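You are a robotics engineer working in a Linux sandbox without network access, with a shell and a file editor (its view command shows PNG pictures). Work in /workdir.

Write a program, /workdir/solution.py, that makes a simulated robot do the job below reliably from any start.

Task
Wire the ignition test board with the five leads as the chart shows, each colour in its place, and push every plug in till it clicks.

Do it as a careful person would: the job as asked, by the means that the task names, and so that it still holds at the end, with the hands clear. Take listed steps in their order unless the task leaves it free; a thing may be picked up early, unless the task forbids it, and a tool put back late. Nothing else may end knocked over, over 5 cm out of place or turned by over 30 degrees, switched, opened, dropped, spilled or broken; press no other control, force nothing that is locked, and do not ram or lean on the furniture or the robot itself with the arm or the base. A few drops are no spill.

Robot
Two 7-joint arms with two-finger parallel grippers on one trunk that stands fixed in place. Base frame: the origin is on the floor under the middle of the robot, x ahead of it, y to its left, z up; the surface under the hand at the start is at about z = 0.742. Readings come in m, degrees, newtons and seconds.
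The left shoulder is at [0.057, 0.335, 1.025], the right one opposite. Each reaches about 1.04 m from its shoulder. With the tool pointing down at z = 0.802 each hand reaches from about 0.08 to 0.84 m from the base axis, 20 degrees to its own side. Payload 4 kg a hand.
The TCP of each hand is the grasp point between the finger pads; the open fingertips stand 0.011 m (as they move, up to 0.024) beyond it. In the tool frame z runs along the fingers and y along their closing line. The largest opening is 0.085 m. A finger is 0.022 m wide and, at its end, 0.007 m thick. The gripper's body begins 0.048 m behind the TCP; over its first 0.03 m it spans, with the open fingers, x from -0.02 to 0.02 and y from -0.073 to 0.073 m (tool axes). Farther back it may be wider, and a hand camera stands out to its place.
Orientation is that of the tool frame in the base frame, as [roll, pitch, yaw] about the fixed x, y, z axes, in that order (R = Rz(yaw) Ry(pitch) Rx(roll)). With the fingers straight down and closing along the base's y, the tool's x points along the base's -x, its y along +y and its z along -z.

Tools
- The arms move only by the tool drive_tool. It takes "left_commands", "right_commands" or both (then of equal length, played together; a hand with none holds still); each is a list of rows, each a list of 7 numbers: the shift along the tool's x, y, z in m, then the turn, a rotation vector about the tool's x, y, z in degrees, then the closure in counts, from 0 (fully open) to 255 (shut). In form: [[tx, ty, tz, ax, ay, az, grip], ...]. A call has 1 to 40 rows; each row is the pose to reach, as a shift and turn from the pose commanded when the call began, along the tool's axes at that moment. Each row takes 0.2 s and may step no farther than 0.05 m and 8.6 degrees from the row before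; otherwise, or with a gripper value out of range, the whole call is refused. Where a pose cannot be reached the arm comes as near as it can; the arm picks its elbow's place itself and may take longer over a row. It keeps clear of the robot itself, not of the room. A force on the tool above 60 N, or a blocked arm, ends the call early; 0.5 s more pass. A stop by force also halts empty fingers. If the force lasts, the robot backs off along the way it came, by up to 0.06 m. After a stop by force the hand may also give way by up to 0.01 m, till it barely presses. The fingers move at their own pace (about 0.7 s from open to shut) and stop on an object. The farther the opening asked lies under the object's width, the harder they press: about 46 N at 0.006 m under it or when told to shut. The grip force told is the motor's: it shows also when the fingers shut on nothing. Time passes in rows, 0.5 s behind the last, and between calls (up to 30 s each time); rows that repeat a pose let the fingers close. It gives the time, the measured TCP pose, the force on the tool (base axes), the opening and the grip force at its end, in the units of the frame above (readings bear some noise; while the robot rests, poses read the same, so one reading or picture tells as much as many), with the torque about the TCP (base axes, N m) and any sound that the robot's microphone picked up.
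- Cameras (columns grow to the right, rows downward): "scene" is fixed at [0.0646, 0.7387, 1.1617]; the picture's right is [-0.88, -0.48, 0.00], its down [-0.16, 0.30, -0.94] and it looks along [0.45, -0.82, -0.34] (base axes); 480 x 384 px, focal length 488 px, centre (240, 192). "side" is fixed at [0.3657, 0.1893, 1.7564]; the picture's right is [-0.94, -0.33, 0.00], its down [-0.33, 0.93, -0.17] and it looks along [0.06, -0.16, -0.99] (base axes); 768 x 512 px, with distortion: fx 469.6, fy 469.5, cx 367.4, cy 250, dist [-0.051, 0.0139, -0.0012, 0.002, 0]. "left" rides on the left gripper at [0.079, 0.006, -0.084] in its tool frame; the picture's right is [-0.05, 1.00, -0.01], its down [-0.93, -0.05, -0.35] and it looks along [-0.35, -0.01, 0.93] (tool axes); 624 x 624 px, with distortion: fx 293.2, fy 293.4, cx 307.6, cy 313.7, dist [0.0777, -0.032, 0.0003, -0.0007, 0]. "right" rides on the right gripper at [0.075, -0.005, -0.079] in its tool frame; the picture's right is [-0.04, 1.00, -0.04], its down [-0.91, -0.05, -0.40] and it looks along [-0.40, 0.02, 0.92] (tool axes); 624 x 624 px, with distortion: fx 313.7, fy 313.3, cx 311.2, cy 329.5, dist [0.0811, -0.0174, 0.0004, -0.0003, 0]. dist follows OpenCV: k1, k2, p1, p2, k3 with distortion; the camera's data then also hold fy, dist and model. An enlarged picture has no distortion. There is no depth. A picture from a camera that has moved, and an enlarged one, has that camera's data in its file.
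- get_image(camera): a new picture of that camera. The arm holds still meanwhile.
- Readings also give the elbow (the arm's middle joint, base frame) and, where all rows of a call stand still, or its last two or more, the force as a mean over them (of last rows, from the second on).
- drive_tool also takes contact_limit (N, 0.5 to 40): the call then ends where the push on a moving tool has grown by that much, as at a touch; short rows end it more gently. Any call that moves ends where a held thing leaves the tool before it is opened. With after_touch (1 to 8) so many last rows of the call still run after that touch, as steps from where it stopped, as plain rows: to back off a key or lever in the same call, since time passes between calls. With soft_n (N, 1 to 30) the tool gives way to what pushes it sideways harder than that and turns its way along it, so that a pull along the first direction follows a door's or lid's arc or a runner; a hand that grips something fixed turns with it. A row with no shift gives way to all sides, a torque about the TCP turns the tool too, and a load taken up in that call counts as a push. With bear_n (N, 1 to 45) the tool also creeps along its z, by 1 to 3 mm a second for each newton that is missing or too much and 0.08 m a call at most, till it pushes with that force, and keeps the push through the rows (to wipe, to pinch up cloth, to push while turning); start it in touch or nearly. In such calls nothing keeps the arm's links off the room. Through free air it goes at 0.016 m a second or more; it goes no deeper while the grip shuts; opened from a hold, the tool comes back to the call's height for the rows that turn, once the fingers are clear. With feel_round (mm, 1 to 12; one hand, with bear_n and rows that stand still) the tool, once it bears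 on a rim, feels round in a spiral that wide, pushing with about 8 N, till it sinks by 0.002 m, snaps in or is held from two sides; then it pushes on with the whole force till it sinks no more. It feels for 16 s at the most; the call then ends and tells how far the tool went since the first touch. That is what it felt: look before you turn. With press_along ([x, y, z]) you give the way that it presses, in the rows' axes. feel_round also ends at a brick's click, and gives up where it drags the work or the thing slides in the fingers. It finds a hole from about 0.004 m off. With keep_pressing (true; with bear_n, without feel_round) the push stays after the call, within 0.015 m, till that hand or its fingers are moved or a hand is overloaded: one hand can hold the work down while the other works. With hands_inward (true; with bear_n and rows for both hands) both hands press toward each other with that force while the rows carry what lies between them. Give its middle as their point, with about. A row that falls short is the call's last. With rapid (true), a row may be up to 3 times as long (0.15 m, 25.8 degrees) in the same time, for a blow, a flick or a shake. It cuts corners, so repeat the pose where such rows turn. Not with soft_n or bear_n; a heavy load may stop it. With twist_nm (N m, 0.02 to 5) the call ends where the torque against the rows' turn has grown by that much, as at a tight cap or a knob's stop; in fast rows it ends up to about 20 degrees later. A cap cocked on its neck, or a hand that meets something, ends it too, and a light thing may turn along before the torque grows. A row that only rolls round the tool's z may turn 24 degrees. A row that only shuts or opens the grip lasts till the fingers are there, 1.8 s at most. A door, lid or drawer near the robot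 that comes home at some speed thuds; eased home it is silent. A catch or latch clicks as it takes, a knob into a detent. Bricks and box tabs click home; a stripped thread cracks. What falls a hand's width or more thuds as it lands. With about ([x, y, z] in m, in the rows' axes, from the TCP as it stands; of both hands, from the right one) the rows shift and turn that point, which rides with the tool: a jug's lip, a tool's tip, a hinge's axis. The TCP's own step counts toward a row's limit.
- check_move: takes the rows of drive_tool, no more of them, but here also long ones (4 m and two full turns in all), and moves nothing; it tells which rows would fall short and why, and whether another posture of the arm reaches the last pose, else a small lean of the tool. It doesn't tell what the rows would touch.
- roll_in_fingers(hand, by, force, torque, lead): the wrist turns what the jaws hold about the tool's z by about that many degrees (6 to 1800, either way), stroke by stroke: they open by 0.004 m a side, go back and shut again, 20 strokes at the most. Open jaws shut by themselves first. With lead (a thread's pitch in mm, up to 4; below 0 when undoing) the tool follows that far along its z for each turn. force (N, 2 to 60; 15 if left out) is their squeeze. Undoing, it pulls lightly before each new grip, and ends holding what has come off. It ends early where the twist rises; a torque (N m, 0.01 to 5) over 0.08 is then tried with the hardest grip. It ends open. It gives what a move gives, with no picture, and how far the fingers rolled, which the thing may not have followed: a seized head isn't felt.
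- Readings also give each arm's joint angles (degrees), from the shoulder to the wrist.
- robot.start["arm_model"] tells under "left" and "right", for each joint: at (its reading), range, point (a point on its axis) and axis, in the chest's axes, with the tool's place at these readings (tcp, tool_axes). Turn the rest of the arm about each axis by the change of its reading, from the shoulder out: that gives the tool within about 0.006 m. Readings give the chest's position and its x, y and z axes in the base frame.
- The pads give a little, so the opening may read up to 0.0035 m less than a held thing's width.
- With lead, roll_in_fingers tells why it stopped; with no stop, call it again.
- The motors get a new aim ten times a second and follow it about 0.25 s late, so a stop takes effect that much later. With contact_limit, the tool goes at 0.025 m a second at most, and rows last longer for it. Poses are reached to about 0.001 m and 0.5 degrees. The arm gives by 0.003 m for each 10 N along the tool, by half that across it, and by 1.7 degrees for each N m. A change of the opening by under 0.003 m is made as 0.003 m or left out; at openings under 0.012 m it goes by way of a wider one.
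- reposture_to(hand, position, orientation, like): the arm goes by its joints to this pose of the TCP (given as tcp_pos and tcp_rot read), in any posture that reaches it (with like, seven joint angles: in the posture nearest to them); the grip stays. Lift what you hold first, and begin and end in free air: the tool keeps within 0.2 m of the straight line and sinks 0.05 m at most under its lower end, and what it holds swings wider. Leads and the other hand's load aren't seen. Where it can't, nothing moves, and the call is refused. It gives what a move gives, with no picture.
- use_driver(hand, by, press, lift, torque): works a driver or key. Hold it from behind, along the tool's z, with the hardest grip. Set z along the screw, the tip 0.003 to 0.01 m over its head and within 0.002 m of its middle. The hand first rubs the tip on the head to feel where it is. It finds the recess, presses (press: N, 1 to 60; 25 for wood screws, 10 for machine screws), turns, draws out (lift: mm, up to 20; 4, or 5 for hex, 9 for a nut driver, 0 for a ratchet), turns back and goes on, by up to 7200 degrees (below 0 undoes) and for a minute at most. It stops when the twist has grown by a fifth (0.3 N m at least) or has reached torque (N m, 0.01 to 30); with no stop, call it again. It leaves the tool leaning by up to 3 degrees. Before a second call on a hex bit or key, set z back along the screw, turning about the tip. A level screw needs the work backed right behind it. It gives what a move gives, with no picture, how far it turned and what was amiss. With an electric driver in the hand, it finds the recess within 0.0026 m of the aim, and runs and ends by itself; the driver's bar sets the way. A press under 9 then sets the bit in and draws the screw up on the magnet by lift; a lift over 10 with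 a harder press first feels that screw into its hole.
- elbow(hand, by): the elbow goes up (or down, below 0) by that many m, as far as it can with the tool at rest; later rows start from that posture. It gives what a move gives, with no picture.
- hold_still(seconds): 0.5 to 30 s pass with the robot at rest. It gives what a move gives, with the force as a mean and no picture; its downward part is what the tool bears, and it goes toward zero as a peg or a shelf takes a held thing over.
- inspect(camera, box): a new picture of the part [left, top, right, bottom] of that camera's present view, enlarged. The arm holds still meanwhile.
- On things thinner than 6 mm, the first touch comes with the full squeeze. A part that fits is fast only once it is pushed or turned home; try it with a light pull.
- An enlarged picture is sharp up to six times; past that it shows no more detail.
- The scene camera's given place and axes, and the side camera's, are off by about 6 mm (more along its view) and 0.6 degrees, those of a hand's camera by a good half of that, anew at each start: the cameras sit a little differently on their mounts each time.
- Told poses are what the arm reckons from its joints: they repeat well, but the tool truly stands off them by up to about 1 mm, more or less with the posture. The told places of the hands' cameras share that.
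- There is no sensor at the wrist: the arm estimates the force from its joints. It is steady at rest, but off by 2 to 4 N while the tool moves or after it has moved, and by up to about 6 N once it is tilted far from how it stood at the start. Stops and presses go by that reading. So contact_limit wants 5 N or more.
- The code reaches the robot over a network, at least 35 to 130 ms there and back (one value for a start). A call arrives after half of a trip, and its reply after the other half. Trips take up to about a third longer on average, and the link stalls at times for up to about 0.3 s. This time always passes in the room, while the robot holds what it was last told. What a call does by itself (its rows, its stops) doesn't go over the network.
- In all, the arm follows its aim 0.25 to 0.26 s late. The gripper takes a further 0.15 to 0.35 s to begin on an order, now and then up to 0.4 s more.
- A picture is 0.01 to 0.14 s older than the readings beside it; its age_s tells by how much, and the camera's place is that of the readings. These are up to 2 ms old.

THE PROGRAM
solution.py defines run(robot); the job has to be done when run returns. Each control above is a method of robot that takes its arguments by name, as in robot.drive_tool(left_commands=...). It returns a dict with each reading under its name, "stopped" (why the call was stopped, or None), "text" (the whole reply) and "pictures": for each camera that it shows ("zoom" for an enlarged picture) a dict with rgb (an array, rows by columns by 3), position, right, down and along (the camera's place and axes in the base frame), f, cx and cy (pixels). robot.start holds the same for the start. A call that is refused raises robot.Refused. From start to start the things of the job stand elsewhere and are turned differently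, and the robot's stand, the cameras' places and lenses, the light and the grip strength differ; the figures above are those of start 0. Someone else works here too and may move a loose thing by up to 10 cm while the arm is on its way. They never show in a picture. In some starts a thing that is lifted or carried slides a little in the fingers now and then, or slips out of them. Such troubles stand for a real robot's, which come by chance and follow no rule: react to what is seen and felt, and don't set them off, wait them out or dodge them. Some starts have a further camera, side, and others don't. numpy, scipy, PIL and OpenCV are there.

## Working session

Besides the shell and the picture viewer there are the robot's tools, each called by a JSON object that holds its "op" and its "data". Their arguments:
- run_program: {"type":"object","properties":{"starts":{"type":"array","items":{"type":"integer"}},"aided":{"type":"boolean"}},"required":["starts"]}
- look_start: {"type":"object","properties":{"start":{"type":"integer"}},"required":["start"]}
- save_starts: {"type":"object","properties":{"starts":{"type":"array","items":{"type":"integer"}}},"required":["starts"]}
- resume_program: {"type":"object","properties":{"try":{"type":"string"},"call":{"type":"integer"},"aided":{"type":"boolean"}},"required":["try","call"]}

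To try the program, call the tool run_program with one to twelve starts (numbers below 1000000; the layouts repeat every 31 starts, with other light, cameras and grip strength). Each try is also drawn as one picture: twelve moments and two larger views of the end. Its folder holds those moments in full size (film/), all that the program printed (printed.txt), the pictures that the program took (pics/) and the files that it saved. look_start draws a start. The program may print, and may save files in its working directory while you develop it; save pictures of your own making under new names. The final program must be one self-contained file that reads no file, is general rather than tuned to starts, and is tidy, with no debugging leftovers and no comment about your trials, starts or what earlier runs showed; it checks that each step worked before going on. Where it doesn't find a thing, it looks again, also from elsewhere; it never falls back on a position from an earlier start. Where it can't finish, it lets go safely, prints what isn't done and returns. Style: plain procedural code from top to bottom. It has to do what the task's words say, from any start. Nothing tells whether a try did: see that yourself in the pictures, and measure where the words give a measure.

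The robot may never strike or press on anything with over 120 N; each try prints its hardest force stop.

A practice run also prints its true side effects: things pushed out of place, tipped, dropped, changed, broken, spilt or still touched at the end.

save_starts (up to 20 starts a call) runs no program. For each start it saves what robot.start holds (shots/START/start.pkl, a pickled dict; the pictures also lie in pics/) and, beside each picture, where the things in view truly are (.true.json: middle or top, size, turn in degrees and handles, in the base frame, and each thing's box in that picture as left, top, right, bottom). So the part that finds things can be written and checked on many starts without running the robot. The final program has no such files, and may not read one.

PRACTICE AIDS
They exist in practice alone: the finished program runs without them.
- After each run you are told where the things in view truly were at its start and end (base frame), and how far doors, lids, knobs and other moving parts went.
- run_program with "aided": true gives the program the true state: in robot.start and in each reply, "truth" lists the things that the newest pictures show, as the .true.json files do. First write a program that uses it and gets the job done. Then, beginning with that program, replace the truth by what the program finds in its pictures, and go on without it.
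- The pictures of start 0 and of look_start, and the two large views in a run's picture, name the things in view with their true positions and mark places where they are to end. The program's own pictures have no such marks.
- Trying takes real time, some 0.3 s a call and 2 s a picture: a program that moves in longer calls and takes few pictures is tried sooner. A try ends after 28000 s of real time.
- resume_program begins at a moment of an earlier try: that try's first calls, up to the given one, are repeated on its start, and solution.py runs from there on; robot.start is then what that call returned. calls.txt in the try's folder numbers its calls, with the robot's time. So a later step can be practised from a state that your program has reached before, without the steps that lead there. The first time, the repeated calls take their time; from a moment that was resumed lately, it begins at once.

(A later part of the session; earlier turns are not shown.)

```bash
cd /workdir && cat src/40_leads.py
```

```text
# ---------------------------------------------------------------- seeing the leads
# A plug is {"colour": index, "pose": [x, y, z, yaw, pitch, roll]}: its body's middle and the
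# way its pin points. In a view's labels, values under 0 are no lead:

TABLE, ELSE, UNSEEN = -1, -2, -3


def tint(rgb):
    red, green, blue = np.moveaxis(np.log(rgb + 8), -1, 0)
    return np.stack([red - green, blue - (red + green) / 2], -1)


def label_colours(job, view):
    """Sort the pixels into the leads' colours; the warm ones are told from the wood beside them."""
    board = job["board"]
    rgb = view["smooth"] = cv2.GaussianBlur(view["rgb"].astype(np.float32), (0, 0), 0.8)
    hue, saturation, value = np.moveaxis(cv2.cvtColor(rgb, cv2.COLOR_RGB2HSV), -1, 0)
    view["hue"], view["chroma"] = hue, saturation * value
    tcp, axes = view["tool"]
    reach = np.interp(view["opening"], [0.03, 0.085], [FINGERTIP, 0.012]) + 0.002
    tips = [[PAD_HALF, side * (view["opening"] / 2 + PAD_THICK), reach] for side in (-1, 1)]
    view["finger_row"] = project(view, tcp + tips @ axes.T)[:, 1].min()

    rows, columns = np.mgrid[4:rgb.shape[0]:8, 4:rgb.shape[1]:8].reshape(2, -1)
    spots = to_board(board, on_plane(view, np.c_[columns, rows], board[:3], UP))
    wood = ((rows < view["finger_row"]) & (np.abs(spots[:, 0] + 0.17) < 0.16) & (np.abs(spots[:, 1]) < 0.42)
            & (np.abs(wrap(hue[rows, columns] - 45)) < 55) & (saturation[rows, columns] > 0.1))
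    if wood.sum() > 150:
        job["wood"] = np.median(rgb[rows[wood], columns[wood]], axis=0)
    wood = job["wood"]
    unlike = np.linalg.norm(tint(rgb) - tint(wood), axis=-1)
    warm = (unlike > 0.3) & (saturation > max(1.08 - wood.min() / wood.max(), 0.45))
    bright = value / wood.max()
    angle = wrap(hue)
    masks = [warm & (angle > -25) & (angle < 14.5) & (bright > 0.45),
             warm & (angle >= 14.5) & (angle < 36) & (bright > 1.05),
             warm & (angle >= 36) & (angle < 72) & (bright > 1.05),
             (hue > 97) & (hue < 165) & (saturation > 0.33) & (unlike > 0.3) & (bright > 0.35),
             (hue > 200) & (hue < 255) & (saturation > 0.43) & (bright > 0.45)]
    labels = np.where((unlike < 0.25) & (bright > 0.4), TABLE, ELSE).astype(np.int8)
    cord = 2 * CORD_RADIUS * view["focal"][0] / (1.3 * (view["position"][2] - board[2]))
    for colour, mask in enumerate(masks):
        labels[cv2.morphologyEx(mask.astype(np.uint8), cv2.MORPH_OPEN, disc(min(cord / 3, 5))) > 0] = colour
    view["labels"] = labels
    return view


def labels_at(view, points):
    pixels = project(view, points)
    return np.where(pixels[..., 1] < view["finger_row"], pick_pixels(view["labels"], pixels, UNSEEN), UNSEEN)


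def table_grid(board, low, high, cell):
    """Points on the table between two corners of the board's frame."""
    x, y = np.mgrid[low[0]:high[0]:cell, low[1]:high[1]:cell]
    return from_board(board, np.stack([x, y, 0 * x], -1))


def plug_stencil():
    """Points (mm) on and around a plug seen from above, and what its colour there counts."""
    groups = [(range(-11, 12, 2), (-4, 0, 4), 1.0), ((-15, -18, -21), (-2.3, 2.3), 0.25),
              ((-25, -28, -31), (0,), 0.15), (range(-12, 13, 4), (-10, 10), -0.35),
              ((17, 20, 23, 26), (-3, 0, 3), -0.4), ((-19, -23, -27), (-7, 7), -0.25)]
    return np.array([[x, y, weight / len(xs) / len(ys)] for xs, ys, weight in groups for x in xs for y in ys])


def spot_plugs(job, views, colours, low, high):
    """Likely plugs in a part of the table, the likeliest first."""
    board, stencil = job["board"], plug_stencil()
    grid = table_grid(board, low, high, 0.001)
    yaws = np.arange(0, 360, 7.5)
    offsets = np.array([stencil[:, :2] @ frame(yaw)[:2, :2].T * board[4] for yaw in yaws])
    offsets = np.rint(offsets).astype(int)
    found = []
    for height in (0.006, 0.011, 0.017, 0.023, 0.030, 0.038):
        seen = np.array([labels_at(view, grid + height * board[4] * UP) for view in views])
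        covered = ((seen >= 0) | (seen == UNSEEN)).all(0) & (seen >= 0).any(0)
        looks = np.maximum((seen != UNSEEN).sum(0), 1)
        for colour in colours:
            share = np.pad(covered * (0.3 + 0.7 * np.sqrt((seen == colour).sum(0) / looks)), 40)
            thick = cv2.blur(share, (9, 9))
            cells = 2 * np.argwhere(thick[::2, ::2] > 0.66)[:1500]
            if not len(cells):
                continue
            where = cells[:, None, None] + offsets
            scores = share[where[..., 0], where[..., 1]] @ stencil[:, 2]
            for cell, score in zip(cells - 40, scores):
                point = grid[tuple(cell)] + height * board[4] * UP
                found.append({"colour": colour, "score": score.max() - 2 * height,
                              "pose": np.r_[point, wrap(yaws[score.argmax()] + board[3]), 0, 0]})
    plugs = []
    for plug in sorted(found, key=lambda plug: -plug["score"]):
        if plug["score"] > 0.6 and not any(overlap(plug, other) for other in plugs):
            plugs.append(plug)
    return plugs


def in_plug(pose, points):
    return (points - pose[:3]) @ frame(*pose[3:])


def from_plug(pose, local):
    return pose[:3] + np.asarray(local) @ frame(*pose[3:]).T


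def overlap(plug, other):
    along, across, _ = np.abs((plug["pose"][:3] - other["pose"][:3]) @ frame(other["pose"][3]))
    return plug["colour"] == other["colour"] and along < 0.027 and across < 0.009


def plug_parts(size):
    """Body, tail and pin, each as the corners of a convex shape."""
    def ring(x, radius):
        return [[x, *(radius * heading(a)[:2])] for a in range(0, 360, 20)]

    octant = np.array([heading(a, b) for a in (0, 30, 60, 90) for b in (0, 30, 60)] + [UP])
    core = np.array([BODY_HALF, BODY_RADIUS, BODY_RADIUS]) - BODY_ROUND
    body = np.vstack([(core + BODY_ROUND * octant) * [a, b, c]
                      for a in (-1, 1) for b in (-1, 1) for c in (-1, 1)])
    tail = ring(-BODY_HALF, TAIL_RADII[0]) + ring(-BODY_HALF - TAIL_LENGTH, TAIL_RADII[1])
    end = BODY_HALF + PIN_LENGTH
    pin = ring(BODY_HALF, PIN_RADIUS) + ring(end - 0.002, PIN_RADIUS) + ring(end, PIN_RADIUS / 2)
    return [size * np.array(part) for part in (body, tail, pin)]


def outline(view, pose, parts):
    """Points of the plug's outline in a view: (in the plug's frame, outward way, on the pin)."""
    hulls = []
    for part in parts:
        pixels = project(view, from_plug(pose, part)).astype(np.float32)
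        order = cv2.convexHull(pixels, returnPoints=False)[:, 0]
        hulls.append((pixels[np.r_[order, order[0]]], part[np.r_[order, order[0]]]))
    millimetre = pixels_per_metre(view, pose[:3]) / 1000
    found = []
    for number, (pixels, points) in enumerate(hulls):
        sides = np.diff(pixels, axis=0)
        run = np.r_[0, np.cumsum(np.linalg.norm(sides, axis=1) + 1e-6)]
        for at in np.arange(0, run[-1], millimetre * (0.5 if number == 2 else 1)):
            k = np.searchsorted(run, at, "right") - 1
            share = (at - run[k]) / (run[k + 1] - run[k])
            pixel = (pixels[k] + share * sides[k]).tolist()
            if all(cv2.pointPolygonTest(hull[0], pixel, True) < -0.7 * millimetre
                   for other, hull in enumerate(hulls) if other != number):
                outward = np.array([sides[k, 1], -sides[k, 0]]) / (run[k + 1] - run[k])
                found.append([*(points[k] + share * (points[k + 1] - points[k])), *outward, number == 2])
    found = np.reshape(found, (-1, 6))
    return found[:, :3], found[:, 3:5], found[:, 5] > 0


def colour_strength(view, colour):
    """How strongly each pixel shows a lead's colour."""
    if ("strength", colour) not in view:
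        own = view["labels"] == colour
        middle = HUES[COLOURS[colour]]
        middle += np.median(wrap(view["hue"][own] - middle)) if own.any() else 0
        wide = 18 if colour < 3 else 55
        gate = np.clip(2 - 2 * np.abs(wrap(view["hue"] - middle)) / wide, 0, 1)
        level = np.median(view["chroma"][own]) if own.any() else 100
        view["strength", colour] = (view["chroma"] * gate / level).astype(np.float32)
    return view["strength", colour]


def behind_pads(view, points):
    """Which points a finger of the view's own hand hides or touches."""
    tcp, axes = view["tool"]
    eye, points = (view["position"] - tcp) @ axes, (points - tcp) @ axes
    way = points + np.linspace(0, 0.4, 25)[:, None, None] * (eye - points)
    return ((np.abs(way[..., 0]) < PAD_HALF + 0.001) & (way[..., 2] < FINGERTIP + 0.001)
            & (np.abs(way[..., 1]) > view["opening"] / 2 - 0.0015)).any(0)


def find_edges(view, plug, parts, within):
    """For points of the outline, the edge in the picture near each: (points, pixels, outward)."""
    points, outward, on_pin = outline(view, plug["pose"], parts)
    shown = ~behind_pads(view, from_plug(plug["pose"], points))
    points, outward, on_pin = points[shown], outward[shown], on_pin[shown]
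    if not len(points):
        return points, outward, outward, 0
    pixels = project(view, from_plug(plug["pose"], points))
    span = max(within * pixels_per_metre(view, plug["pose"][:3]), 2.5)
    steps = np.arange(-span - 1.5, span + 1.6, 0.25)
    where = (pixels[:, None] + steps[:, None] * outward[:, None]).astype(np.float32)
    strength = cv2.remap(colour_strength(view, plug["colour"]), where, None, cv2.INTER_LINEAR,
                         borderMode=cv2.BORDER_REPLICATE)
    rgb = cv2.remap(view["smooth"], where, None, cv2.INTER_LINEAR, borderMode=cv2.BORDER_REPLICATE)
    look_of = np.dstack([tint(rgb) * 2.5, np.log(rgb.mean(-1) + 8) * 0.5])
    fall = np.where(on_pin[:, None], np.linalg.norm(look_of[:, :-12] - look_of[:, 12:], axis=-1),
                    strength[:, :-12] - strength[:, 12:])
    steps = steps[6:-6]
    best = (fall * (1 - 0.5 * (steps / span) ** 2)).argmax(1)
    good = (fall[np.arange(len(best)), best] > 0.12) & (best > 0) & (best < len(steps) - 1)
    edges = pixels + steps[best][:, None] * outward
    return points[good], edges[good], outward[good], len(points)


def fit_plug(job, views, plug, doubts, searches=(0.004, 0.0025, 0.0012, 0.0007), with_pin=True):
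    """Fit the plug's outline to the pictures. doubts(pose) weighs what is known beforehand.

    The result's "support" is the share of the outline that lies on an edge.
    """
    parts = plug_parts(job["board"][4])[:3 if with_pin else 2]
    plug = dict(plug, support=0.0)
    for within in searches:
        edges = [(view, *find_edges(view, plug, parts, within)) for view in views]

        def misses(pose):
            return np.concatenate([((project(view, from_plug(pose, points)) - pixels) * outward).sum(1)
                                   / pixels_per_metre(view, pose[:3]) for view, points, pixels, outward, _ in edges])

        def errors(pose):
            miss = misses(pose) / (within / 4)
            return np.r_[np.sign(miss) * np.sqrt(np.log1p(miss ** 2)), doubts(pose)]

        if sum(len(edge[1]) for edge in edges) < 12:
            return dict(plug, support=0.0)
        plug["pose"] = least_squares(errors, plug["pose"], x_scale=[0.001] * 3 + [3, 3, 10], max_nfev=15).x
        plug["support"] = (np.abs(misses(plug["pose"])) < 0.0004).sum() / sum(edge[4] for edge in edges)
    return plug


def fit_lying_plug(job, views, plug):
    """Fit a plug on the table, trying it both ways round, on a face and on an edge, level and then tipped."""
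    def better(best, guess):
        fit = fit_plug(job, views, dict(plug, pose=guess), lambda pose: (pose - guess) / [1, 1, 0.004, 99, 7, 8])
        return max(best, fit, key=lambda fit: fit["support"])

    best = {"support": -1}
    for slide, swing, pitch in ((0, 0, 0), (0, 0, 22), (0, 0, -22), (0, 18, 10), (0, -18, 10),
                                (0.008, 0, 15), (-0.008, 0, 15), (0.008, 0, -15), (-0.008, 0, -15)):
        for turn, roll in itertools.product((0, 180), (0, 45)):
            best = better(best, plug["pose"] + [*slide * heading(plug["pose"][3]), turn + swing, pitch, roll])
        best = better(best, best["pose"] * [1, 1, 1, 1, -1, -1] + [0, 0, 0, 180, 0, 0])
        if best["support"] > 0.72:
            break
    best["pose"][3] = wrap(best["pose"][3])
    return best


def lead_beads(job, views, low, high, cell):
    """The leads in a part of the table as balls: rows of x, y, z, radius, colour."""
    board = job["board"]
    heights = np.r_[CORD_RADIUS * board[4]:0.062:1.5 * cell]
    grid = table_grid(board, low, high, cell)
    best = np.zeros((len(COLOURS), *grid.shape[:2], 3))
    for view in views:
        view["depth"] = sum(cv2.distanceTransform((view["labels"] == colour).astype(np.uint8), cv2.DIST_L2, 5)
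                            for colour in range(len(COLOURS)))
    for height in heights:
        cells = np.argwhere(labels_at(views[0], grid + height * UP) != TABLE)
        points = grid[tuple(cells.T)] + height * UP
        seen = np.array([labels_at(view, points) for view in views])
        keep = ((seen >= 0) | (seen == UNSEEN)).all(0) & (seen >= 0).any(0)
        cells, points, seen = cells[keep], points[keep], seen[:, keep]
        room = np.array([pick_pixels(view["depth"], project(view, points), 0)
                         * ((points - view["position"]) @ view["axes"][2]) / view["focal"][0] for view in views])
        for colour in range(len(COLOURS)):
            count = (seen == colour).sum(0)
            radius = np.minimum(np.where(seen == colour, room, 1).min(0), height + 0.001)
            score = radius * (0.6 + 0.4 * count / len(views)) * (1 - 4 * height)
            better = (count >= (2 if height > 0.007 else 1)) & (score > best[(colour, *cells.T, 0)])
            better &= count + (seen == UNSEEN).sum(0) >= 2
            best[(colour, *cells[better].T)] = np.c_[score, 0 * score + height, radius][better]
    beads = []
    for colour, layer in enumerate(best):
        score = layer[..., 0]
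        ridge = (layer[..., 2] > 0.0009) & (score >= 0.8 * ndimage.maximum_filter(score, 3))
        beads.append(np.c_[grid[ridge] + layer[ridge, 1:2] * UP, layer[ridge, 2], np.full(ridge.sum(), colour)])
    return np.vstack(beads)


def trace_cord(beads, plug):
    """Follow a plug's cord from its body on: the points, and how far along each lies."""
    own = beads[beads[:, 4] == plug["colour"], :3]
    path = list(from_plug(plug["pose"], [[-0.015, 0, 0], [-0.019, 0, 0], [-0.023, 0, 0]]))
    while len(path) < 80 and len(own):
        ahead, aside, up = ((own - path[-1]) @ frame(yaw_of(path[-1] - path[-3]))).T
        cost = np.where((ahead > 0.0035) & (ahead < 0.026) & (np.abs(aside) < 0.0015 + 0.5 * ahead),
                        ahead + 2.5 * np.abs(aside) + 0.2 * np.abs(up), np.inf)
        if np.isinf(cost.min()):
            break
        near = own[np.linalg.norm(own[:, :2] - own[cost.argmin(), :2], axis=1) < 0.0025]
        path.append(np.r_[near[:, :2].mean(0), np.median(near[:, 2])])
    path = np.array(path)
    path[:, 2] = ndimage.median_filter(path[:, 2], 5, mode="nearest")
    return path, 0.015 + np.r_[0, np.cumsum(np.linalg.norm(np.diff(path[:, :2], axis=0), axis=1))]


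def clutter(views, point):
    """The share of a point's surroundings that is neither table nor lead."""
    ring = point + 0.03 * np.array([heading(yaw) for yaw in range(0, 360, 10)])
    seen = np.array([labels_at(view, ring) for view in views])
    return (seen == ELSE).sum() / max((seen != UNSEEN).sum(), 1)


def overview(job, shift=(0, 0)):
    """Both cameras look down on the table before the board."""
    board = job["board"]
    for hand in sorted(SIDES, key=lambda hand: job["aim"][hand][0][2]):
        job["grip"][hand] = 0
        point = from_board(board, [shift[0] - 0.17, shift[1] + 0.025 + 0.17 * SIDES[hand], 0.29])
        travel(job, hand, within_reach(job, hand, (point, tool_axes(board[3], 6))))
    views = [label_colours(job, look(job, hand)) for hand in SIDES]
    low, high = (-0.44, -0.50), (0.0, 0.56)
    plugs, beads = spot_plugs(job, views, range(len(COLOURS)), low, high), lead_beads(job, views, low, high, 0.0015)
    for plug in plugs:
        cord = trace_cord(beads, plug)[1][-1]
        plug["score"] += 4 * min(cord, 0.1) - 4 * (cord < 0.07) * clutter(views, plug["pose"][:3])
    job["scene"] = {"views": views, "plugs": [plug for plug in plugs if plug["score"] > 0.65], "beads": beads}


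def close_look(job, hand, point):
    """Three near pictures of a point; they also renew the scene's beads round it."""
    board, scene = job["board"], job["scene"]
    rest(job, OTHER[hand])
    job["grip"][hand] = 0
    views = []
    for back, left, tilt in ((0.04, 0.11, 0), (0.04, -0.11, 0), (0.17, 0.0, 8)):
        axes = tool_axes(board[3], tilt)
        tcp = point + frame(board[3]) @ [-back, left * SIDES[hand], 0] - axes @ job["camera"][hand]["mount"][0]
        pose = within_reach(job, hand, (np.r_[max(tcp[0], 0.27), tcp[1], board[2] + 0.21], axes))
        if not (views and move(job, hand, [pose])):
            travel(job, hand, pose)
        views.append(label_colours(job, look_at(job, hand, point, 0.10)))
    spot = to_board(board, point)[:2]
    far = np.abs(to_board(board, scene["beads"][:, :3])[:, :2] - spot).max(1) > 0.075
    scene["beads"] = np.vstack([scene["beads"][far],
                                lead_beads(job, views, spot - 0.075, np.minimum(spot + 0.075, [0, 9]), 0.0008)])
    return views


def amend_beads(job, views, plug, neighbours):
    """Drop the false beads that a plug's own colour makes above it, and add its neighbours' pins."""
    beads, middle = job["scene"]["beads"], plug["pose"][:3]
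    backed = np.zeros(len(beads), bool)
    for view in views:
        behind = on_plane(view, project(view, beads[:, :3]), middle, UP)
        along, left, _ = ((behind - middle) @ frame(plug["pose"][3])).T
        backed |= (np.abs(along + 0.003) < 0.018) & (np.abs(left) < 0.008)
    false = backed & (beads[:, 4] == plug["colour"]) & (beads[:, 2] > middle[2] + 0.012)
    pins = [[*from_plug(other["pose"], [along * job["board"][4], 0, 0]), PIN_RADIUS, ELSE]
            for other in neighbours if other["score"] > 1 and not overlap(plug, other)
            for along in np.linspace(BODY_HALF + 0.002, BODY_HALF + PIN_LENGTH - 0.001, 16)]
    job["scene"]["beads"] = np.vstack([beads[~false], *pins])


def measure_plug(job, hand, plug):
    """The plug as it is seen from near, or None if it isn't there."""
    middle = plug["pose"][:3]
    views = close_look(job, hand, middle - 0.015 * heading(plug["pose"][3]))
    spot = to_board(job["board"], middle)[:2]
    loose = [other for other in spot_plugs(job, views, range(len(COLOURS)), spot - 0.07, spot + 0.07)
             if not is_seated(job, other)]
    near = [other for other in loose
            if other["colour"] == plug["colour"] and np.linalg.norm(other["pose"][:2] - middle[:2]) < 0.03]
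    fits = [fit_lying_plug(job, views, other) for other in near[:3]]
    log('close', [(f['pose'], round(float(f['score']), 2), round(float(f['support']), 2)) for f in fits])  #DEV
    fits = [fit for fit in fits if fit["support"] > 0.35 and not is_seated(job, fit)]
    if not fits:
        return None
    best = max(fits, key=lambda fit: fit["support"] - 20 * np.linalg.norm(fit["pose"][:2] - middle[:2]))
    amend_beads(job, views, best, loose)
    return best


def cord_end(job, colour):
    """A stand-in for a plug that is out of sight: where its cord comes nearest to the board."""
    beads = job["scene"]["beads"]
    own = beads[beads[:, 4] == colour, :3]
    for end in own[np.argsort(-to_board(job["board"], own)[:, 0])][::5]:
        yaw = yaw_of(end - own[np.linalg.norm(own[:, :2] - end[:2], axis=1) < 0.02].mean(0))
        plug = {"colour": colour, "pose": np.r_[end + 0.02 * heading(yaw), yaw, 0, 0]}
        if trace_cord(beads, plug)[1][-1] > 0.12:
            return plug
    return None


def is_seated(job, plug):
    """Whether this is one of the plugs that have been pushed home."""
    into, left, up = to_board(job["board"], plug["pose"][:3])
    return any(colour == plug["colour"] and abs(left - SOCKETS[socket] * job["board"][4]) < 0.01
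               and into + 0.8 * up > -0.02 for socket, colour in job["seated"].items())
```

```bash
cd /workdir && cat src/50_grip.py
```

```text
# ---------------------------------------------------------------- gripping

def hand_at(pose, opening=0.026):
    """Points on the outside of a hand in this pose."""
    boxes = [((-0.011, 0.011), opening / 2 + 0.015, (-0.02, 0.024)),
             ((-0.018, 0.018), opening / 2 + 0.035, (-0.04, -0.02)), ((-0.020, 0.020), 0.068, (-0.09, -0.05)),
             ((-0.039, 0.039), 0.04, (-0.25, -0.10)), ((-0.056, -0.03), 0.018, (-0.125, -0.083)),
             ((0.06, 0.105), 0.028, (-0.12, -0.075)), ((0.04, 0.088), 0.048, (-0.17, -0.143))]
    grid = np.mgrid[0:1:3j, -1:1:5j, 0:1:4j].reshape(3, -1).T
    points = [grid * [xs[1] - xs[0], half, zs[1] - zs[0]] + [xs[0], 0, zs[0]] for xs, half, zs in boxes]
    return pose[0] + np.vstack(points) @ pose[1].T


def board_clearance(job, points, boxes=BOARD_BOXES):
    points, boxes = to_board(job["board"], points)[:, None], boxes * job["board"][4]
    return np.maximum(boxes[:, 0] - points, points - boxes[:, 1]).max(2).min()


def can_turn_to(job, hand, point, yaw):
    inward = -SIDES[hand] * yaw_of(point - job["shoulder"][hand])
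    return -172 < SIDES[hand] * yaw < 140 - 0.7 * inward


def clash(beads, tip, axes, opening, margin):
    """How much lead lies in the way of fingers that come down to tip and close."""
    x, y, z = ((beads[:, :3] - tip) @ axes).T
    radius = beads[:, 3]
    outer = opening / 2 + np.where(z - radius < -0.006, 2 * PAD_THICK, PAD_THICK)
    depth = np.min([PAD_HALF + margin - np.abs(x), outer + margin - np.abs(y), 0.0003 - z], axis=0) + radius
    beside = np.abs(y) > opening / 2 + PAD_THICK
    return (np.clip(depth / 0.0015, 0, 1) * np.where(beside & (radius < 0.003), 0.05, 1)).sum()


def beads_around(job, plug, beads):
    """The beads near a plug that are neither it nor the beginning of its cord."""
    size = job["board"][4]
    along, left, up = in_plug(plug["pose"] * [1, 1, 1, 1, 1, 0], beads[:, :3]).T
    behind = np.maximum(-along - (BODY_HALF + TAIL_LENGTH) * size, 0)
    own = ((beads[:, 4] == plug["colour"]) & (along < BODY_HALF * size + 0.003) & (behind < 0.015)
           & (np.abs(left) < BODY_RADIUS * size + 0.0008) & (np.abs(up) < 0.025))
    return beads[~own & (np.hypot(along, left) < 0.06)]


def insertion_pose(job, socket, tilt):
    """About where the hand is when it has pushed a plug home."""
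    axes = tool_axes(job["board"][3], tilt)
    return socket_points(job["board"])[socket] - 0.012 * heading(job["board"][3]) - FINGERTIP * axes[:, 2], axes


def can_push(job, hand, socket, tilt):
    """Whether this hand reaches a socket and leaves the other hand room to hold the board."""
    return (SOCKETS[socket] * SIDES[hand] > -0.125
            and stretch(job, hand, insertion_pose(job, socket, tilt)) < WRIST_REACH - 0.022)


def push_effort(job, hand, socket):
    return 3 * stretch(job, hand, insertion_pose(job, socket, 9)) - 4 * SOCKETS[socket] * SIDES[hand]


def pusher_for(job, socket):
    return min(SIDES, key=lambda hand: (not can_push(job, hand, socket, 24), push_effort(job, hand, socket)))


def plan_grip(job, hand, plug, beads, socket=None, margin=0.0012):
    """The best grip on a plug's body, fit for that socket if one is given."""
    table, size = job["board"][2], job["board"][4]
    middle, (yaw, pitch, roll) = plug["pose"][:3], plug["pose"][3:]
    if not can_turn_to(job, hand, middle, yaw):
        return None
    beads = beads_around(job, plug, beads)
    width = 2 * size * (BODY_ROUND + (BODY_RADIUS - BODY_ROUND) * np.abs(heading(roll)).sum())
    best = None
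    for lean, lean_cost in ((9, 0), (6, 0.4), (16, 0.6), (24, 1.5)):
        tilt = float(np.clip(lean + pitch, -20, 35))
        axes = tool_axes(yaw, tilt)
        if socket is not None and not (5 < tilt - pitch < 30 and can_push(job, hand, socket, tilt - pitch)):
            continue
        corner = PAD_HALF * abs(np.sin(np.radians(tilt)))
        for back, back_cost in ((0.003, 0), (0.007, 0.6), (0.011, 1.6)):
            centre = middle + (BODY_HALF * size - PAD_HALF - back) * heading(yaw, pitch)
            pose = centre - (FINGERTIP - 0.004) * axes[:, 2], axes
            if stretch(job, hand, pose) > WRIST_REACH - 0.012 or board_clearance(job, hand_at(pose)) < 0.002:
                continue
            deepest = min(centre[2] - table - corner - 0.0008, 0.006)
            for depth in {deepest, min(deepest, 0.003), min(deepest, centre[2] - table - corner - 0.0042 * size)}:
                if depth < -0.0003:
                    continue
                for gap, shift in ((0.006, 0), (0.004, 0), (0.002, 0), (0.004, 0.0022), (0.004, -0.0022)):
                    tip = centre - depth * UP + shift * axes[:, 1]
                    blocked = clash(beads, tip, axes, width + 2 * gap, margin)
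                    cost = (lean_cost + back_cost + 0.7 * blocked + 150 * (0.006 - gap + abs(shift))
                            + 500 * max(0.0028 - depth, 0) - 20 * depth - 30 * abs(shift))
                    if best is None or cost < best["cost"]:
                        best = {"cost": cost, "blocked": blocked, "tip": tip, "axes": axes, "shift": shift,
                                "opening": width + 2 * gap, "depth": depth, "tilt": tilt, "yaw": yaw}
    return best


def plan_cord_grip(job, hand, plug, from_far_end):
    """The best grip on a plug's cord, close to the plug (or to the cord's far end)."""
    table, beads = job["board"][2], job["scene"]["beads"]
    cord, run = trace_cord(beads, plug)
    if from_far_end:
        cord, run = cord[::-1], 0.04 + run[-1] - run[::-1]
    best = None
    for ahead in run[(run > 0.027) & (run < min(0.19, run[-1] - 0.008))]:
        piece = cord[np.abs(run - ahead) < 0.012]
        middle = piece.mean(0)
        others = beads[np.linalg.norm(beads[:, :2] - middle[:2], axis=1) < 0.04]
        apart = cKDTree(cord[np.abs(run - ahead) < 0.025, :2]).query(others[:, :2])[0]
        others = others[(others[:, 4] != plug["colour"]) | (apart > 0.0045)]
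        effort = (25 * ahead + 4 * np.linalg.norm(middle - job["shoulder"][hand])
                  + 8 * setbacks(job, dict(plug, pose=middle), "cord"))
        for turn, height in itertools.product((0, 180), {-0.0004, max(piece[:, 2].min() - table - 0.007, -0.0004)}):
            yaw = wrap(yaw_of(piece[0] - piece[-1]) + turn)
            axes = tool_axes(yaw, 0)
            low = np.r_[middle[:2], table + height]
            pose = low + FINGERTIP * UP, axes
            if (not can_turn_to(job, hand, low, yaw) or stretch(job, hand, pose) > WRIST_REACH - 0.012
                    or board_clearance(job, hand_at(pose)) < 0.004):
                continue
            for opening, shift in ((0.017, 0), (0.013, 0), (0.013, 0.003), (0.013, -0.003)):
                tip = low + shift * axes[:, 1]
                blocked = clash(others, tip, axes, opening, 0.001) + 9 * (shift != 0 and ahead < 0.037)
                cost = effort + 0.7 * blocked + turn / 180 + 80 * (0.017 - opening + abs(shift) + height)
                if best is None or cost < best["cost"]:
                    best = {"cost": cost, "blocked": blocked, "tip": tip, "axes": axes, "opening": opening,
                            "ahead": ahead, "turn": turn, "hand": hand}
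    return best


def feel_table(job, hand):
    """Touch a free spot of the table, to know the height of the fingertips."""
    spot = free_spot(job, from_board(job["board"], [-0.13, 0.12 * SIDES[hand], 0]), [hand])
    axes = tool_axes(job["board"][3], 0)
    job["grip"][hand] = closure(0.014)
    rest(job, OTHER[hand])
    if not travel(job, hand, (spot + (FINGERTIP + 0.008) * UP, axes)):
        return
    if not drive(job, hand, [(spot + (FINGERTIP - 0.006) * UP, axes)], 0.0007, contact_limit=5):
        offset = pose_of(job, hand)[0][2] - spot[2] - FINGERTIP
        log('touch', hand, spot, offset, force_of(job, hand))  #DEV
        if abs(offset) < 0.003:
            job["tip_offset"][hand] = offset
    move(job, hand, [(spot + (FINGERTIP + 0.05) * UP, axes)])


def rate_spots(job, wish, hands, ignored):
    """Points of the table before the board, and how crowded, far from the wished one or out of reach each is."""
    grid = table_grid(job["board"], (-0.28, -0.34), (-0.04, 0.40), 0.002)
    seen = np.array([labels_at(view, grid + 0.002 * UP) for view in job["scene"]["views"]])
    seen[seen == ignored] = TABLE
    bare = cv2.morphologyEx((seen == TABLE).any(0).astype(np.uint8), cv2.MORPH_CLOSE, disc(3)) > (seen >= 0).any(0)
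    room = ndimage.distance_transform_edt(np.pad(bare, 1))[21:-21, 21:-21].ravel() * 0.002
    spots = grid[20:-20, 20:-20].reshape(-1, 3)
    cost = np.linalg.norm(spots - wish, axis=1) - np.interp(room, [0, 0.025, 0.04], [0, 0.25, 0.32])
    for hand in hands:
        cost += 20 * np.maximum(np.linalg.norm((spots - job["shoulder"][hand])[:, :2], axis=1) - 0.68, 0)
    return spots, cost


def free_spot(job, wish, hands, other_end=None, ignored=TABLE):
    """A roomy point of the table, near the wished one and in reach of the hands and the lead."""
    spots, cost = rate_spots(job, wish, hands, ignored)
    if other_end is not None:
        cost += 10 * np.maximum(np.linalg.norm(spots - other_end, axis=1) - 0.25, 0)
    return spots[cost.argmin()]


def hover(job, hand, grip):
    """Bring the open fingers over a grip."""
    job["grip"][hand] = closure(grip["opening"])
    return travel(job, hand, (grip["tip"] - (FINGERTIP + 0.05) * grip["axes"][:, 2], grip["axes"]))


def close_on(job, hand, grip):
    """Come down along the fingers and shut them: the width held, or None if the way was barred."""
    axes = grip["axes"]
    point = grip["tip"] - FINGERTIP * axes[:, 2] + job["tip_offset"][hand] * UP
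    if drive(job, hand, [(point - 0.014 * axes[:, 2], axes)], 0.005, contact_limit=7):
        trim(job, hand, point - 0.014 * axes[:, 2], np.zeros(3), 0.0008)
        aim = job["aim"][hand][0] + 0.014 * axes[:, 2]
        if drive(job, hand, [(aim, axes)], 0.002, contact_limit=6):
            trim(job, hand, point, np.zeros(3), 0.0008)
    short = (point - pose_of(job, hand)[0]) @ axes[:, 2]
    log('down', (pose_of(job, hand)[0] - point) @ axes * 1000, force_of(job, hand))  #DEV
    return set_opening(job, hand, 0) if short < 0.0025 else None


def let_go(job, hand, opening=0.022):
    """Open the fingers a little and draw them back along their length."""
    set_opening(job, hand, max(opening, job["reading"][hand + "_width"] + 0.004))
    point, axes = job["aim"][hand]
    drive(job, hand, [within_reach(job, hand, (point - 0.06 * axes[:, 2], axes))], 0.015)


def held_roll(job, hand):
    """How a plug's body is rolled between the fingers: held by two faces, by two edges, or (None) not held."""
    radius = job["reading"][hand + "_width"] / job["board"][4] / 2
    if abs(radius - BODY_RADIUS) < 0.0008:
        return 0
    return 45 if abs(radius - np.sqrt(2) * BODY_RADIUS) < 0.0005 else None


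def holds_body(job, hand):
    return held_roll(job, hand) is not None


def fit_held(job, view, held, slide=0.0, turn=0.0, with_pin=True):
    """Fit the plug in the fingers, beginning from where it was, slid and turned so much."""
    tcp, axes = view["tool"]
    middle, rolled = held["middle"] + [slide, 0, 0], [0, 0, held_roll(job, view["hand"]) or 0]
    turned = axes @ Rotation.from_euler("y", turn, degrees=True).as_matrix() @ held["axes"]
    angles = Rotation.from_matrix(turned).as_euler("ZYX", degrees=True) * [1, -1, 1] + rolled

    def doubts(pose):
        return np.r_[((pose[:3] - tcp) @ axes - middle) / [0.002, 0.001, 0.001],
                     turn_between(turned, frame(*pose[3:] - rolled)) / [0.3, 4, 0.3]]

    plug = {"colour": held["colour"], "pose": np.r_[tcp + axes @ middle, angles]}
    plug = fit_plug(job, [view], plug, doubts, (0.003, 0.0015, 0.001, 0.0005), with_pin)
    pin = from_plug(plug["pose"], [(BODY_HALF + PIN_LENGTH) * job["board"][4], 0, 0])
    return {"colour": held["colour"], "middle": (plug["pose"][:3] - tcp) @ axes, "pin": (pin - tcp) @ axes,
            "axes": axes.T @ frame(*plug["pose"][3:] - rolled), "support": plug["support"]}


def held_plug(job, hand, held):
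    """Measure how the plug sits in the fingers: its middle, pin's end and axes in the tool frame."""
    if not holds_body(job, hand):
        return None
    tcp, axes = pose_of(job, hand)
    view = label_colours(job, look_at(job, hand, tcp + axes @ held["middle"], 0.032))
    best = {"support": 0.0}
    for slide, turn in ((0, 0), (0.004, 0), (-0.004, 0), (0, 14), (0, -14), (0.008, 0), (0, 28), (0, -28)):
        best = max(fit_held(job, view, held, slide, turn), best, key=lambda fit: fit["support"])
        if best["support"] > 0.7:
            break
    log('held', best['middle'] * 1000, 'lean', lean_of(best), 'was', held['middle'] * 1000, lean_of(held), 'support', best['support'])  #DEV
    return best if best["support"] > 0.5 else None


def lean_of(held):
    """The hand's tilt that makes the held plug level."""
    return np.degrees(np.arctan2(held["axes"][2, 0], -held["axes"][0, 0]))


def laying_tilt(held):
    return np.clip(lean_of(held), -10, 25)


def pick_up(job, hand, plug, grip):
    """Grip a plug's body and lift it: how it sits in the fingers, or None with the hand empty."""
    if not hover(job, hand, grip):
        return None
    view = label_colours(job, look_at(job, hand, plug["pose"][:3], 0.045))
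    seen = fit_plug(job, [view], plug, lambda pose: (pose - plug["pose"]) / [0.001, 0.001, 0.0001, 2, 0.3, 0.3])
    shift = (seen["pose"][:3] - plug["pose"][:3]) @ grip["axes"]
    log('again', shift * 1000, seen['pose'][3] - plug['pose'][3], seen['support'])  #DEV
    if seen["support"] < 0.3 or np.linalg.norm(shift) > 0.004:
        return None
    width = close_on(job, hand, dict(grip, tip=grip["tip"] + shift[1] * grip["axes"][:, 1]))
    log('width', width)  #DEV
    if width is None or not holds_body(job, hand):
        let_go(job, hand, grip["opening"])
        return None
    tcp, axes = pose_of(job, hand)
    middle = (plug["pose"][:3] + job["tip_offset"][hand] * UP - tcp) @ axes * [1, 0, 1]
    held = {"colour": plug["colour"], "middle": middle, "axes": axes.T @ frame(grip["yaw"], plug["pose"][4])}
    held["pin"] = middle + (BODY_HALF + PIN_LENGTH) * job["board"][4] * held["axes"][:, 0]

    # A pin that lies under a cord is first drawn straight back.
    along, left, up = in_plug(plug["pose"] * [1, 1, 1, 1, 1, 0], job["scene"]["beads"][:, :3]).T
    covered = ((along > 0.016) & (along < 0.032) & (np.abs(left) < 0.005) & (up > 0)).sum() > 2
    point = job["aim"][hand][0]
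    if covered:
        point = point - 0.022 * heading(grip["yaw"])
        drive(job, hand, [(point, grip["axes"])], 0.003, contact_limit=8)
    drive(job, hand, [(point - 0.025 * grip["axes"][:, 2], grip["axes"])], 0.005, contact_limit=10)
    return held


def carry(job, hand, goal, other_end, slack=0.28, lowest=0.07):
    """Take a lead's end to a pose, high enough for its cord to clear the others. False if it pulls."""
    board = job["board"]
    begin, begin_axes = job["aim"][hand]
    for top in (min(0.03 + 1.3 * np.linalg.norm((goal[0] - begin)[:2]), 0.22), 0):
        way = []
        for part in np.linspace(0, 1, 6):
            local = to_board(board, begin + part * (goal[0] - begin))
            local[0] = min(local[0], -0.10)
            apart = 0.2 if other_end is None else np.linalg.norm((from_board(board, local) - other_end)[:2])
            local[2] = FINGERTIP + max(min(np.sqrt(max(slack ** 2 - apart ** 2, 0)), top), lowest)
            way.append(within_reach(job, hand, (from_board(board, local), axes_between(begin_axes, goal[1], part))))
        if can_follow(job, hand, way + [goal]):
            break
    return move(job, hand, way + [goal], 0.02, contact_limit=8)


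def hanging_pose(job, hand, foot, height, trail):
    """The pose from which a lead, trailing the fingers so far, hangs down on a point of the table."""
    yaw = np.clip(yaw_of(foot - job["shoulder"][hand]), -50, 50)
    return unfolded(job, hand, foot + trail * heading(yaw) + height * UP, tool_axes(yaw, 45))


def lift_out(job, hand, height, trail):
    """Draw the held lead up, out from under the others, till it hangs free. False if it catches."""
    point, axes = job["aim"][hand]
    into, left, _ = to_board(job["board"], point)
    top = hanging_pose(job, hand, from_board(job["board"], [np.clip(into, -0.15, -0.09), left, 0]), height, trail)
    low = point + 0.1 * UP
    way = [within_reach(job, hand, (low + part * (top[0] - low), axes_between(axes, top[1], part)))
           for part in np.linspace(0, 1, 5)]
    return move(job, hand, way, 0.02, contact_limit=9)


def lay_out(job, hand, colour, goal, socket, ahead=0.0, turn=0):
    """Lift a loose lead clear and come down to a pose so that its far plug ends ready for a socket.

    That plug lands first, on a free spot; the cord is then drawn away from the board and laid in a bow.
    """
    board = job["board"]
    length, trail = HANGING_LENGTH * board[4] - ahead, -0.06 if turn else 0.045
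    if not lift_out(job, hand, length + 0.055, trail):
        return False
    end = to_board(board, goal[0] + FINGERTIP * goal[1][:, 2])
    wish = from_board(board, [-0.10, SOCKETS[socket] * board[4], 0])
    spots, cost = rate_spots(job, wish, {hand, pusher_for(job, socket)}, colour)
    into, left, _ = to_board(board, spots).T
    apart = np.abs(left - end[1])
    cost += 20 * (np.abs(into - np.clip(into, -0.17, -0.085)) + np.abs(apart - np.clip(apart, 0.08, 0.24)))
    into, left = into[cost.argmin()], left[cost.argmin()]
    log('layout', into, left, cost.min())  #DEV
    top = hanging_pose(job, hand, from_board(board, [into + 0.03, left, 0]), length + 0.055, trail)
    depth = max((length - into - abs(left - end[1])) / 2, 0.12)
    corners = np.array([to_board(board, top[0] + FINGERTIP * top[1][:, 2])[:2], [-depth, left], [-depth, end[1]], end[:2]])
    run = np.r_[0, np.cumsum(np.linalg.norm(np.diff(corners, axis=0), axis=1))]
    way = []
    for corner, part in zip(corners, run / run[-1]):
        axes = axes_between(top[1], goal[1], min(1.5 * part, 1))
        tip = from_board(board, [*corner, length + part * (end[2] - length)])
        way.append(unfolded(job, hand, tip, axes))
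    return move(job, hand, [top] * 4 + way + [goal], 0.02, contact_limit=9)


def lay_down(job, hand, wish, hands, other_end, ahead=0.0, turn=0, tilt=0.0):
    """Lay a plug on a free spot, pointing to the board, and let go. It is held ahead of the fingers so far."""
    board = job["board"]
    spot = free_spot(job, wish, hands, other_end)

    def awkwardness(yaw):
        fingers = spot - ahead * heading(yaw)
        apart = 0 if other_end is None else np.linalg.norm(fingers - other_end)
        return (abs(yaw - board[3]) / 60 + 60 * max(-0.24 - to_board(board, fingers)[0], 0)
                + 60 * max(apart + ahead - 0.31, 0) + 9 * (not can_turn_to(job, hand, fingers, wrap(yaw + turn))))

    yaw = min(board[3] + np.arange(-75, 76, 15), key=awkwardness)
    axes = tool_axes(wrap(yaw + turn), tilt)
    above = within_reach(job, hand, (spot - 0.4 * ahead * heading(yaw) + (FINGERTIP + 0.04 + ahead) * UP, axes))
    down = spot - ahead * heading(yaw) + (FINGERTIP + 0.006) * UP
    log('lay', to_board(board, spot), yaw)  #DEV
    if not carry(job, hand, above, other_end, 0.28 - ahead, 0.04 + ahead):
        point, axes = job["aim"][hand]
        into, left, _ = to_board(board, point)
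        down = from_board(board, [np.clip(into, -0.28, -0.09), left, FINGERTIP + 0.008])
    drive(job, hand, [within_reach(job, hand, (down, axes))], 0.008, contact_limit=7)
    let_go(job, hand)


def spread_out(job, hand, colour, socket, ahead=0.0, turn=0, tilt=0.0):
    """Lay a whole lead anew, on top of the others, and let go."""
    wish = from_board(job["board"], [-0.12, SOCKETS[socket] + 0.15 * SIDES[hand], 0])
    spot = free_spot(job, wish, [hand], None, colour) - min(ahead, 0.06) * heading(job["board"][3])
    axes = tool_axes(job["board"][3], tilt)
    if lay_out(job, hand, colour, (spot + (FINGERTIP + 0.04) * UP, axes), socket, ahead, turn):
        drive(job, hand, [(spot + (FINGERTIP + 0.006) * UP, axes)], 0.008, contact_limit=7)
        let_go(job, hand)
    else:
        lay_down(job, hand, job["aim"][hand][0], [hand], None, ahead, turn, tilt)


def choose_cord_grip(job, plug, from_far_end):
    """A grip on a plug's cord that is still the best once its place has been seen from near."""
    seen_at = [] if from_far_end else [plug["pose"][:3] - 0.015 * heading(plug["pose"][3])]
    while True:
        grips = [plan_cord_grip(job, hand, plug, from_far_end) for hand in SIDES]
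        grip = min(filter(None, grips), default=None, key=lambda grip: grip["cost"])
        if grip is None or len(seen_at) > 3 or any(np.linalg.norm(grip["tip"] - at) < 0.045 for at in seen_at):
            return grip
        close_look(job, grip["hand"], grip["tip"])
        seen_at.append(grip["tip"])


def draw_clear(job, plug, socket, other_end, from_far_end=False):
    """Lift a lead by its cord, near a plug, and lay it so that a plug can be gripped."""
    grip = choose_cord_grip(job, plug, from_far_end)
    log('cord grip', grip and {a: b for a, b in grip.items() if a != 'axes'})  #DEV
    if grip is None:
        return
    hand = grip["hand"]
    note_setback(job, dict(plug, pose=grip["tip"]), "cord")
    rest(job, OTHER[hand])
    if not hover(job, hand, grip):
        return
    width = close_on(job, hand, grip)
    log('cord width', width)  #DEV
    if width is None or not 0.0008 < width < 0.0145:
        let_go(job, hand, grip["opening"])
    elif other_end is None:
        spread_out(job, hand, plug["colour"], socket, grip["ahead"], grip["turn"])
    else:
        lay_down(job, hand, grip["tip"], {hand, pusher_for(job, socket)}, other_end, grip["ahead"], grip["turn"])
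```

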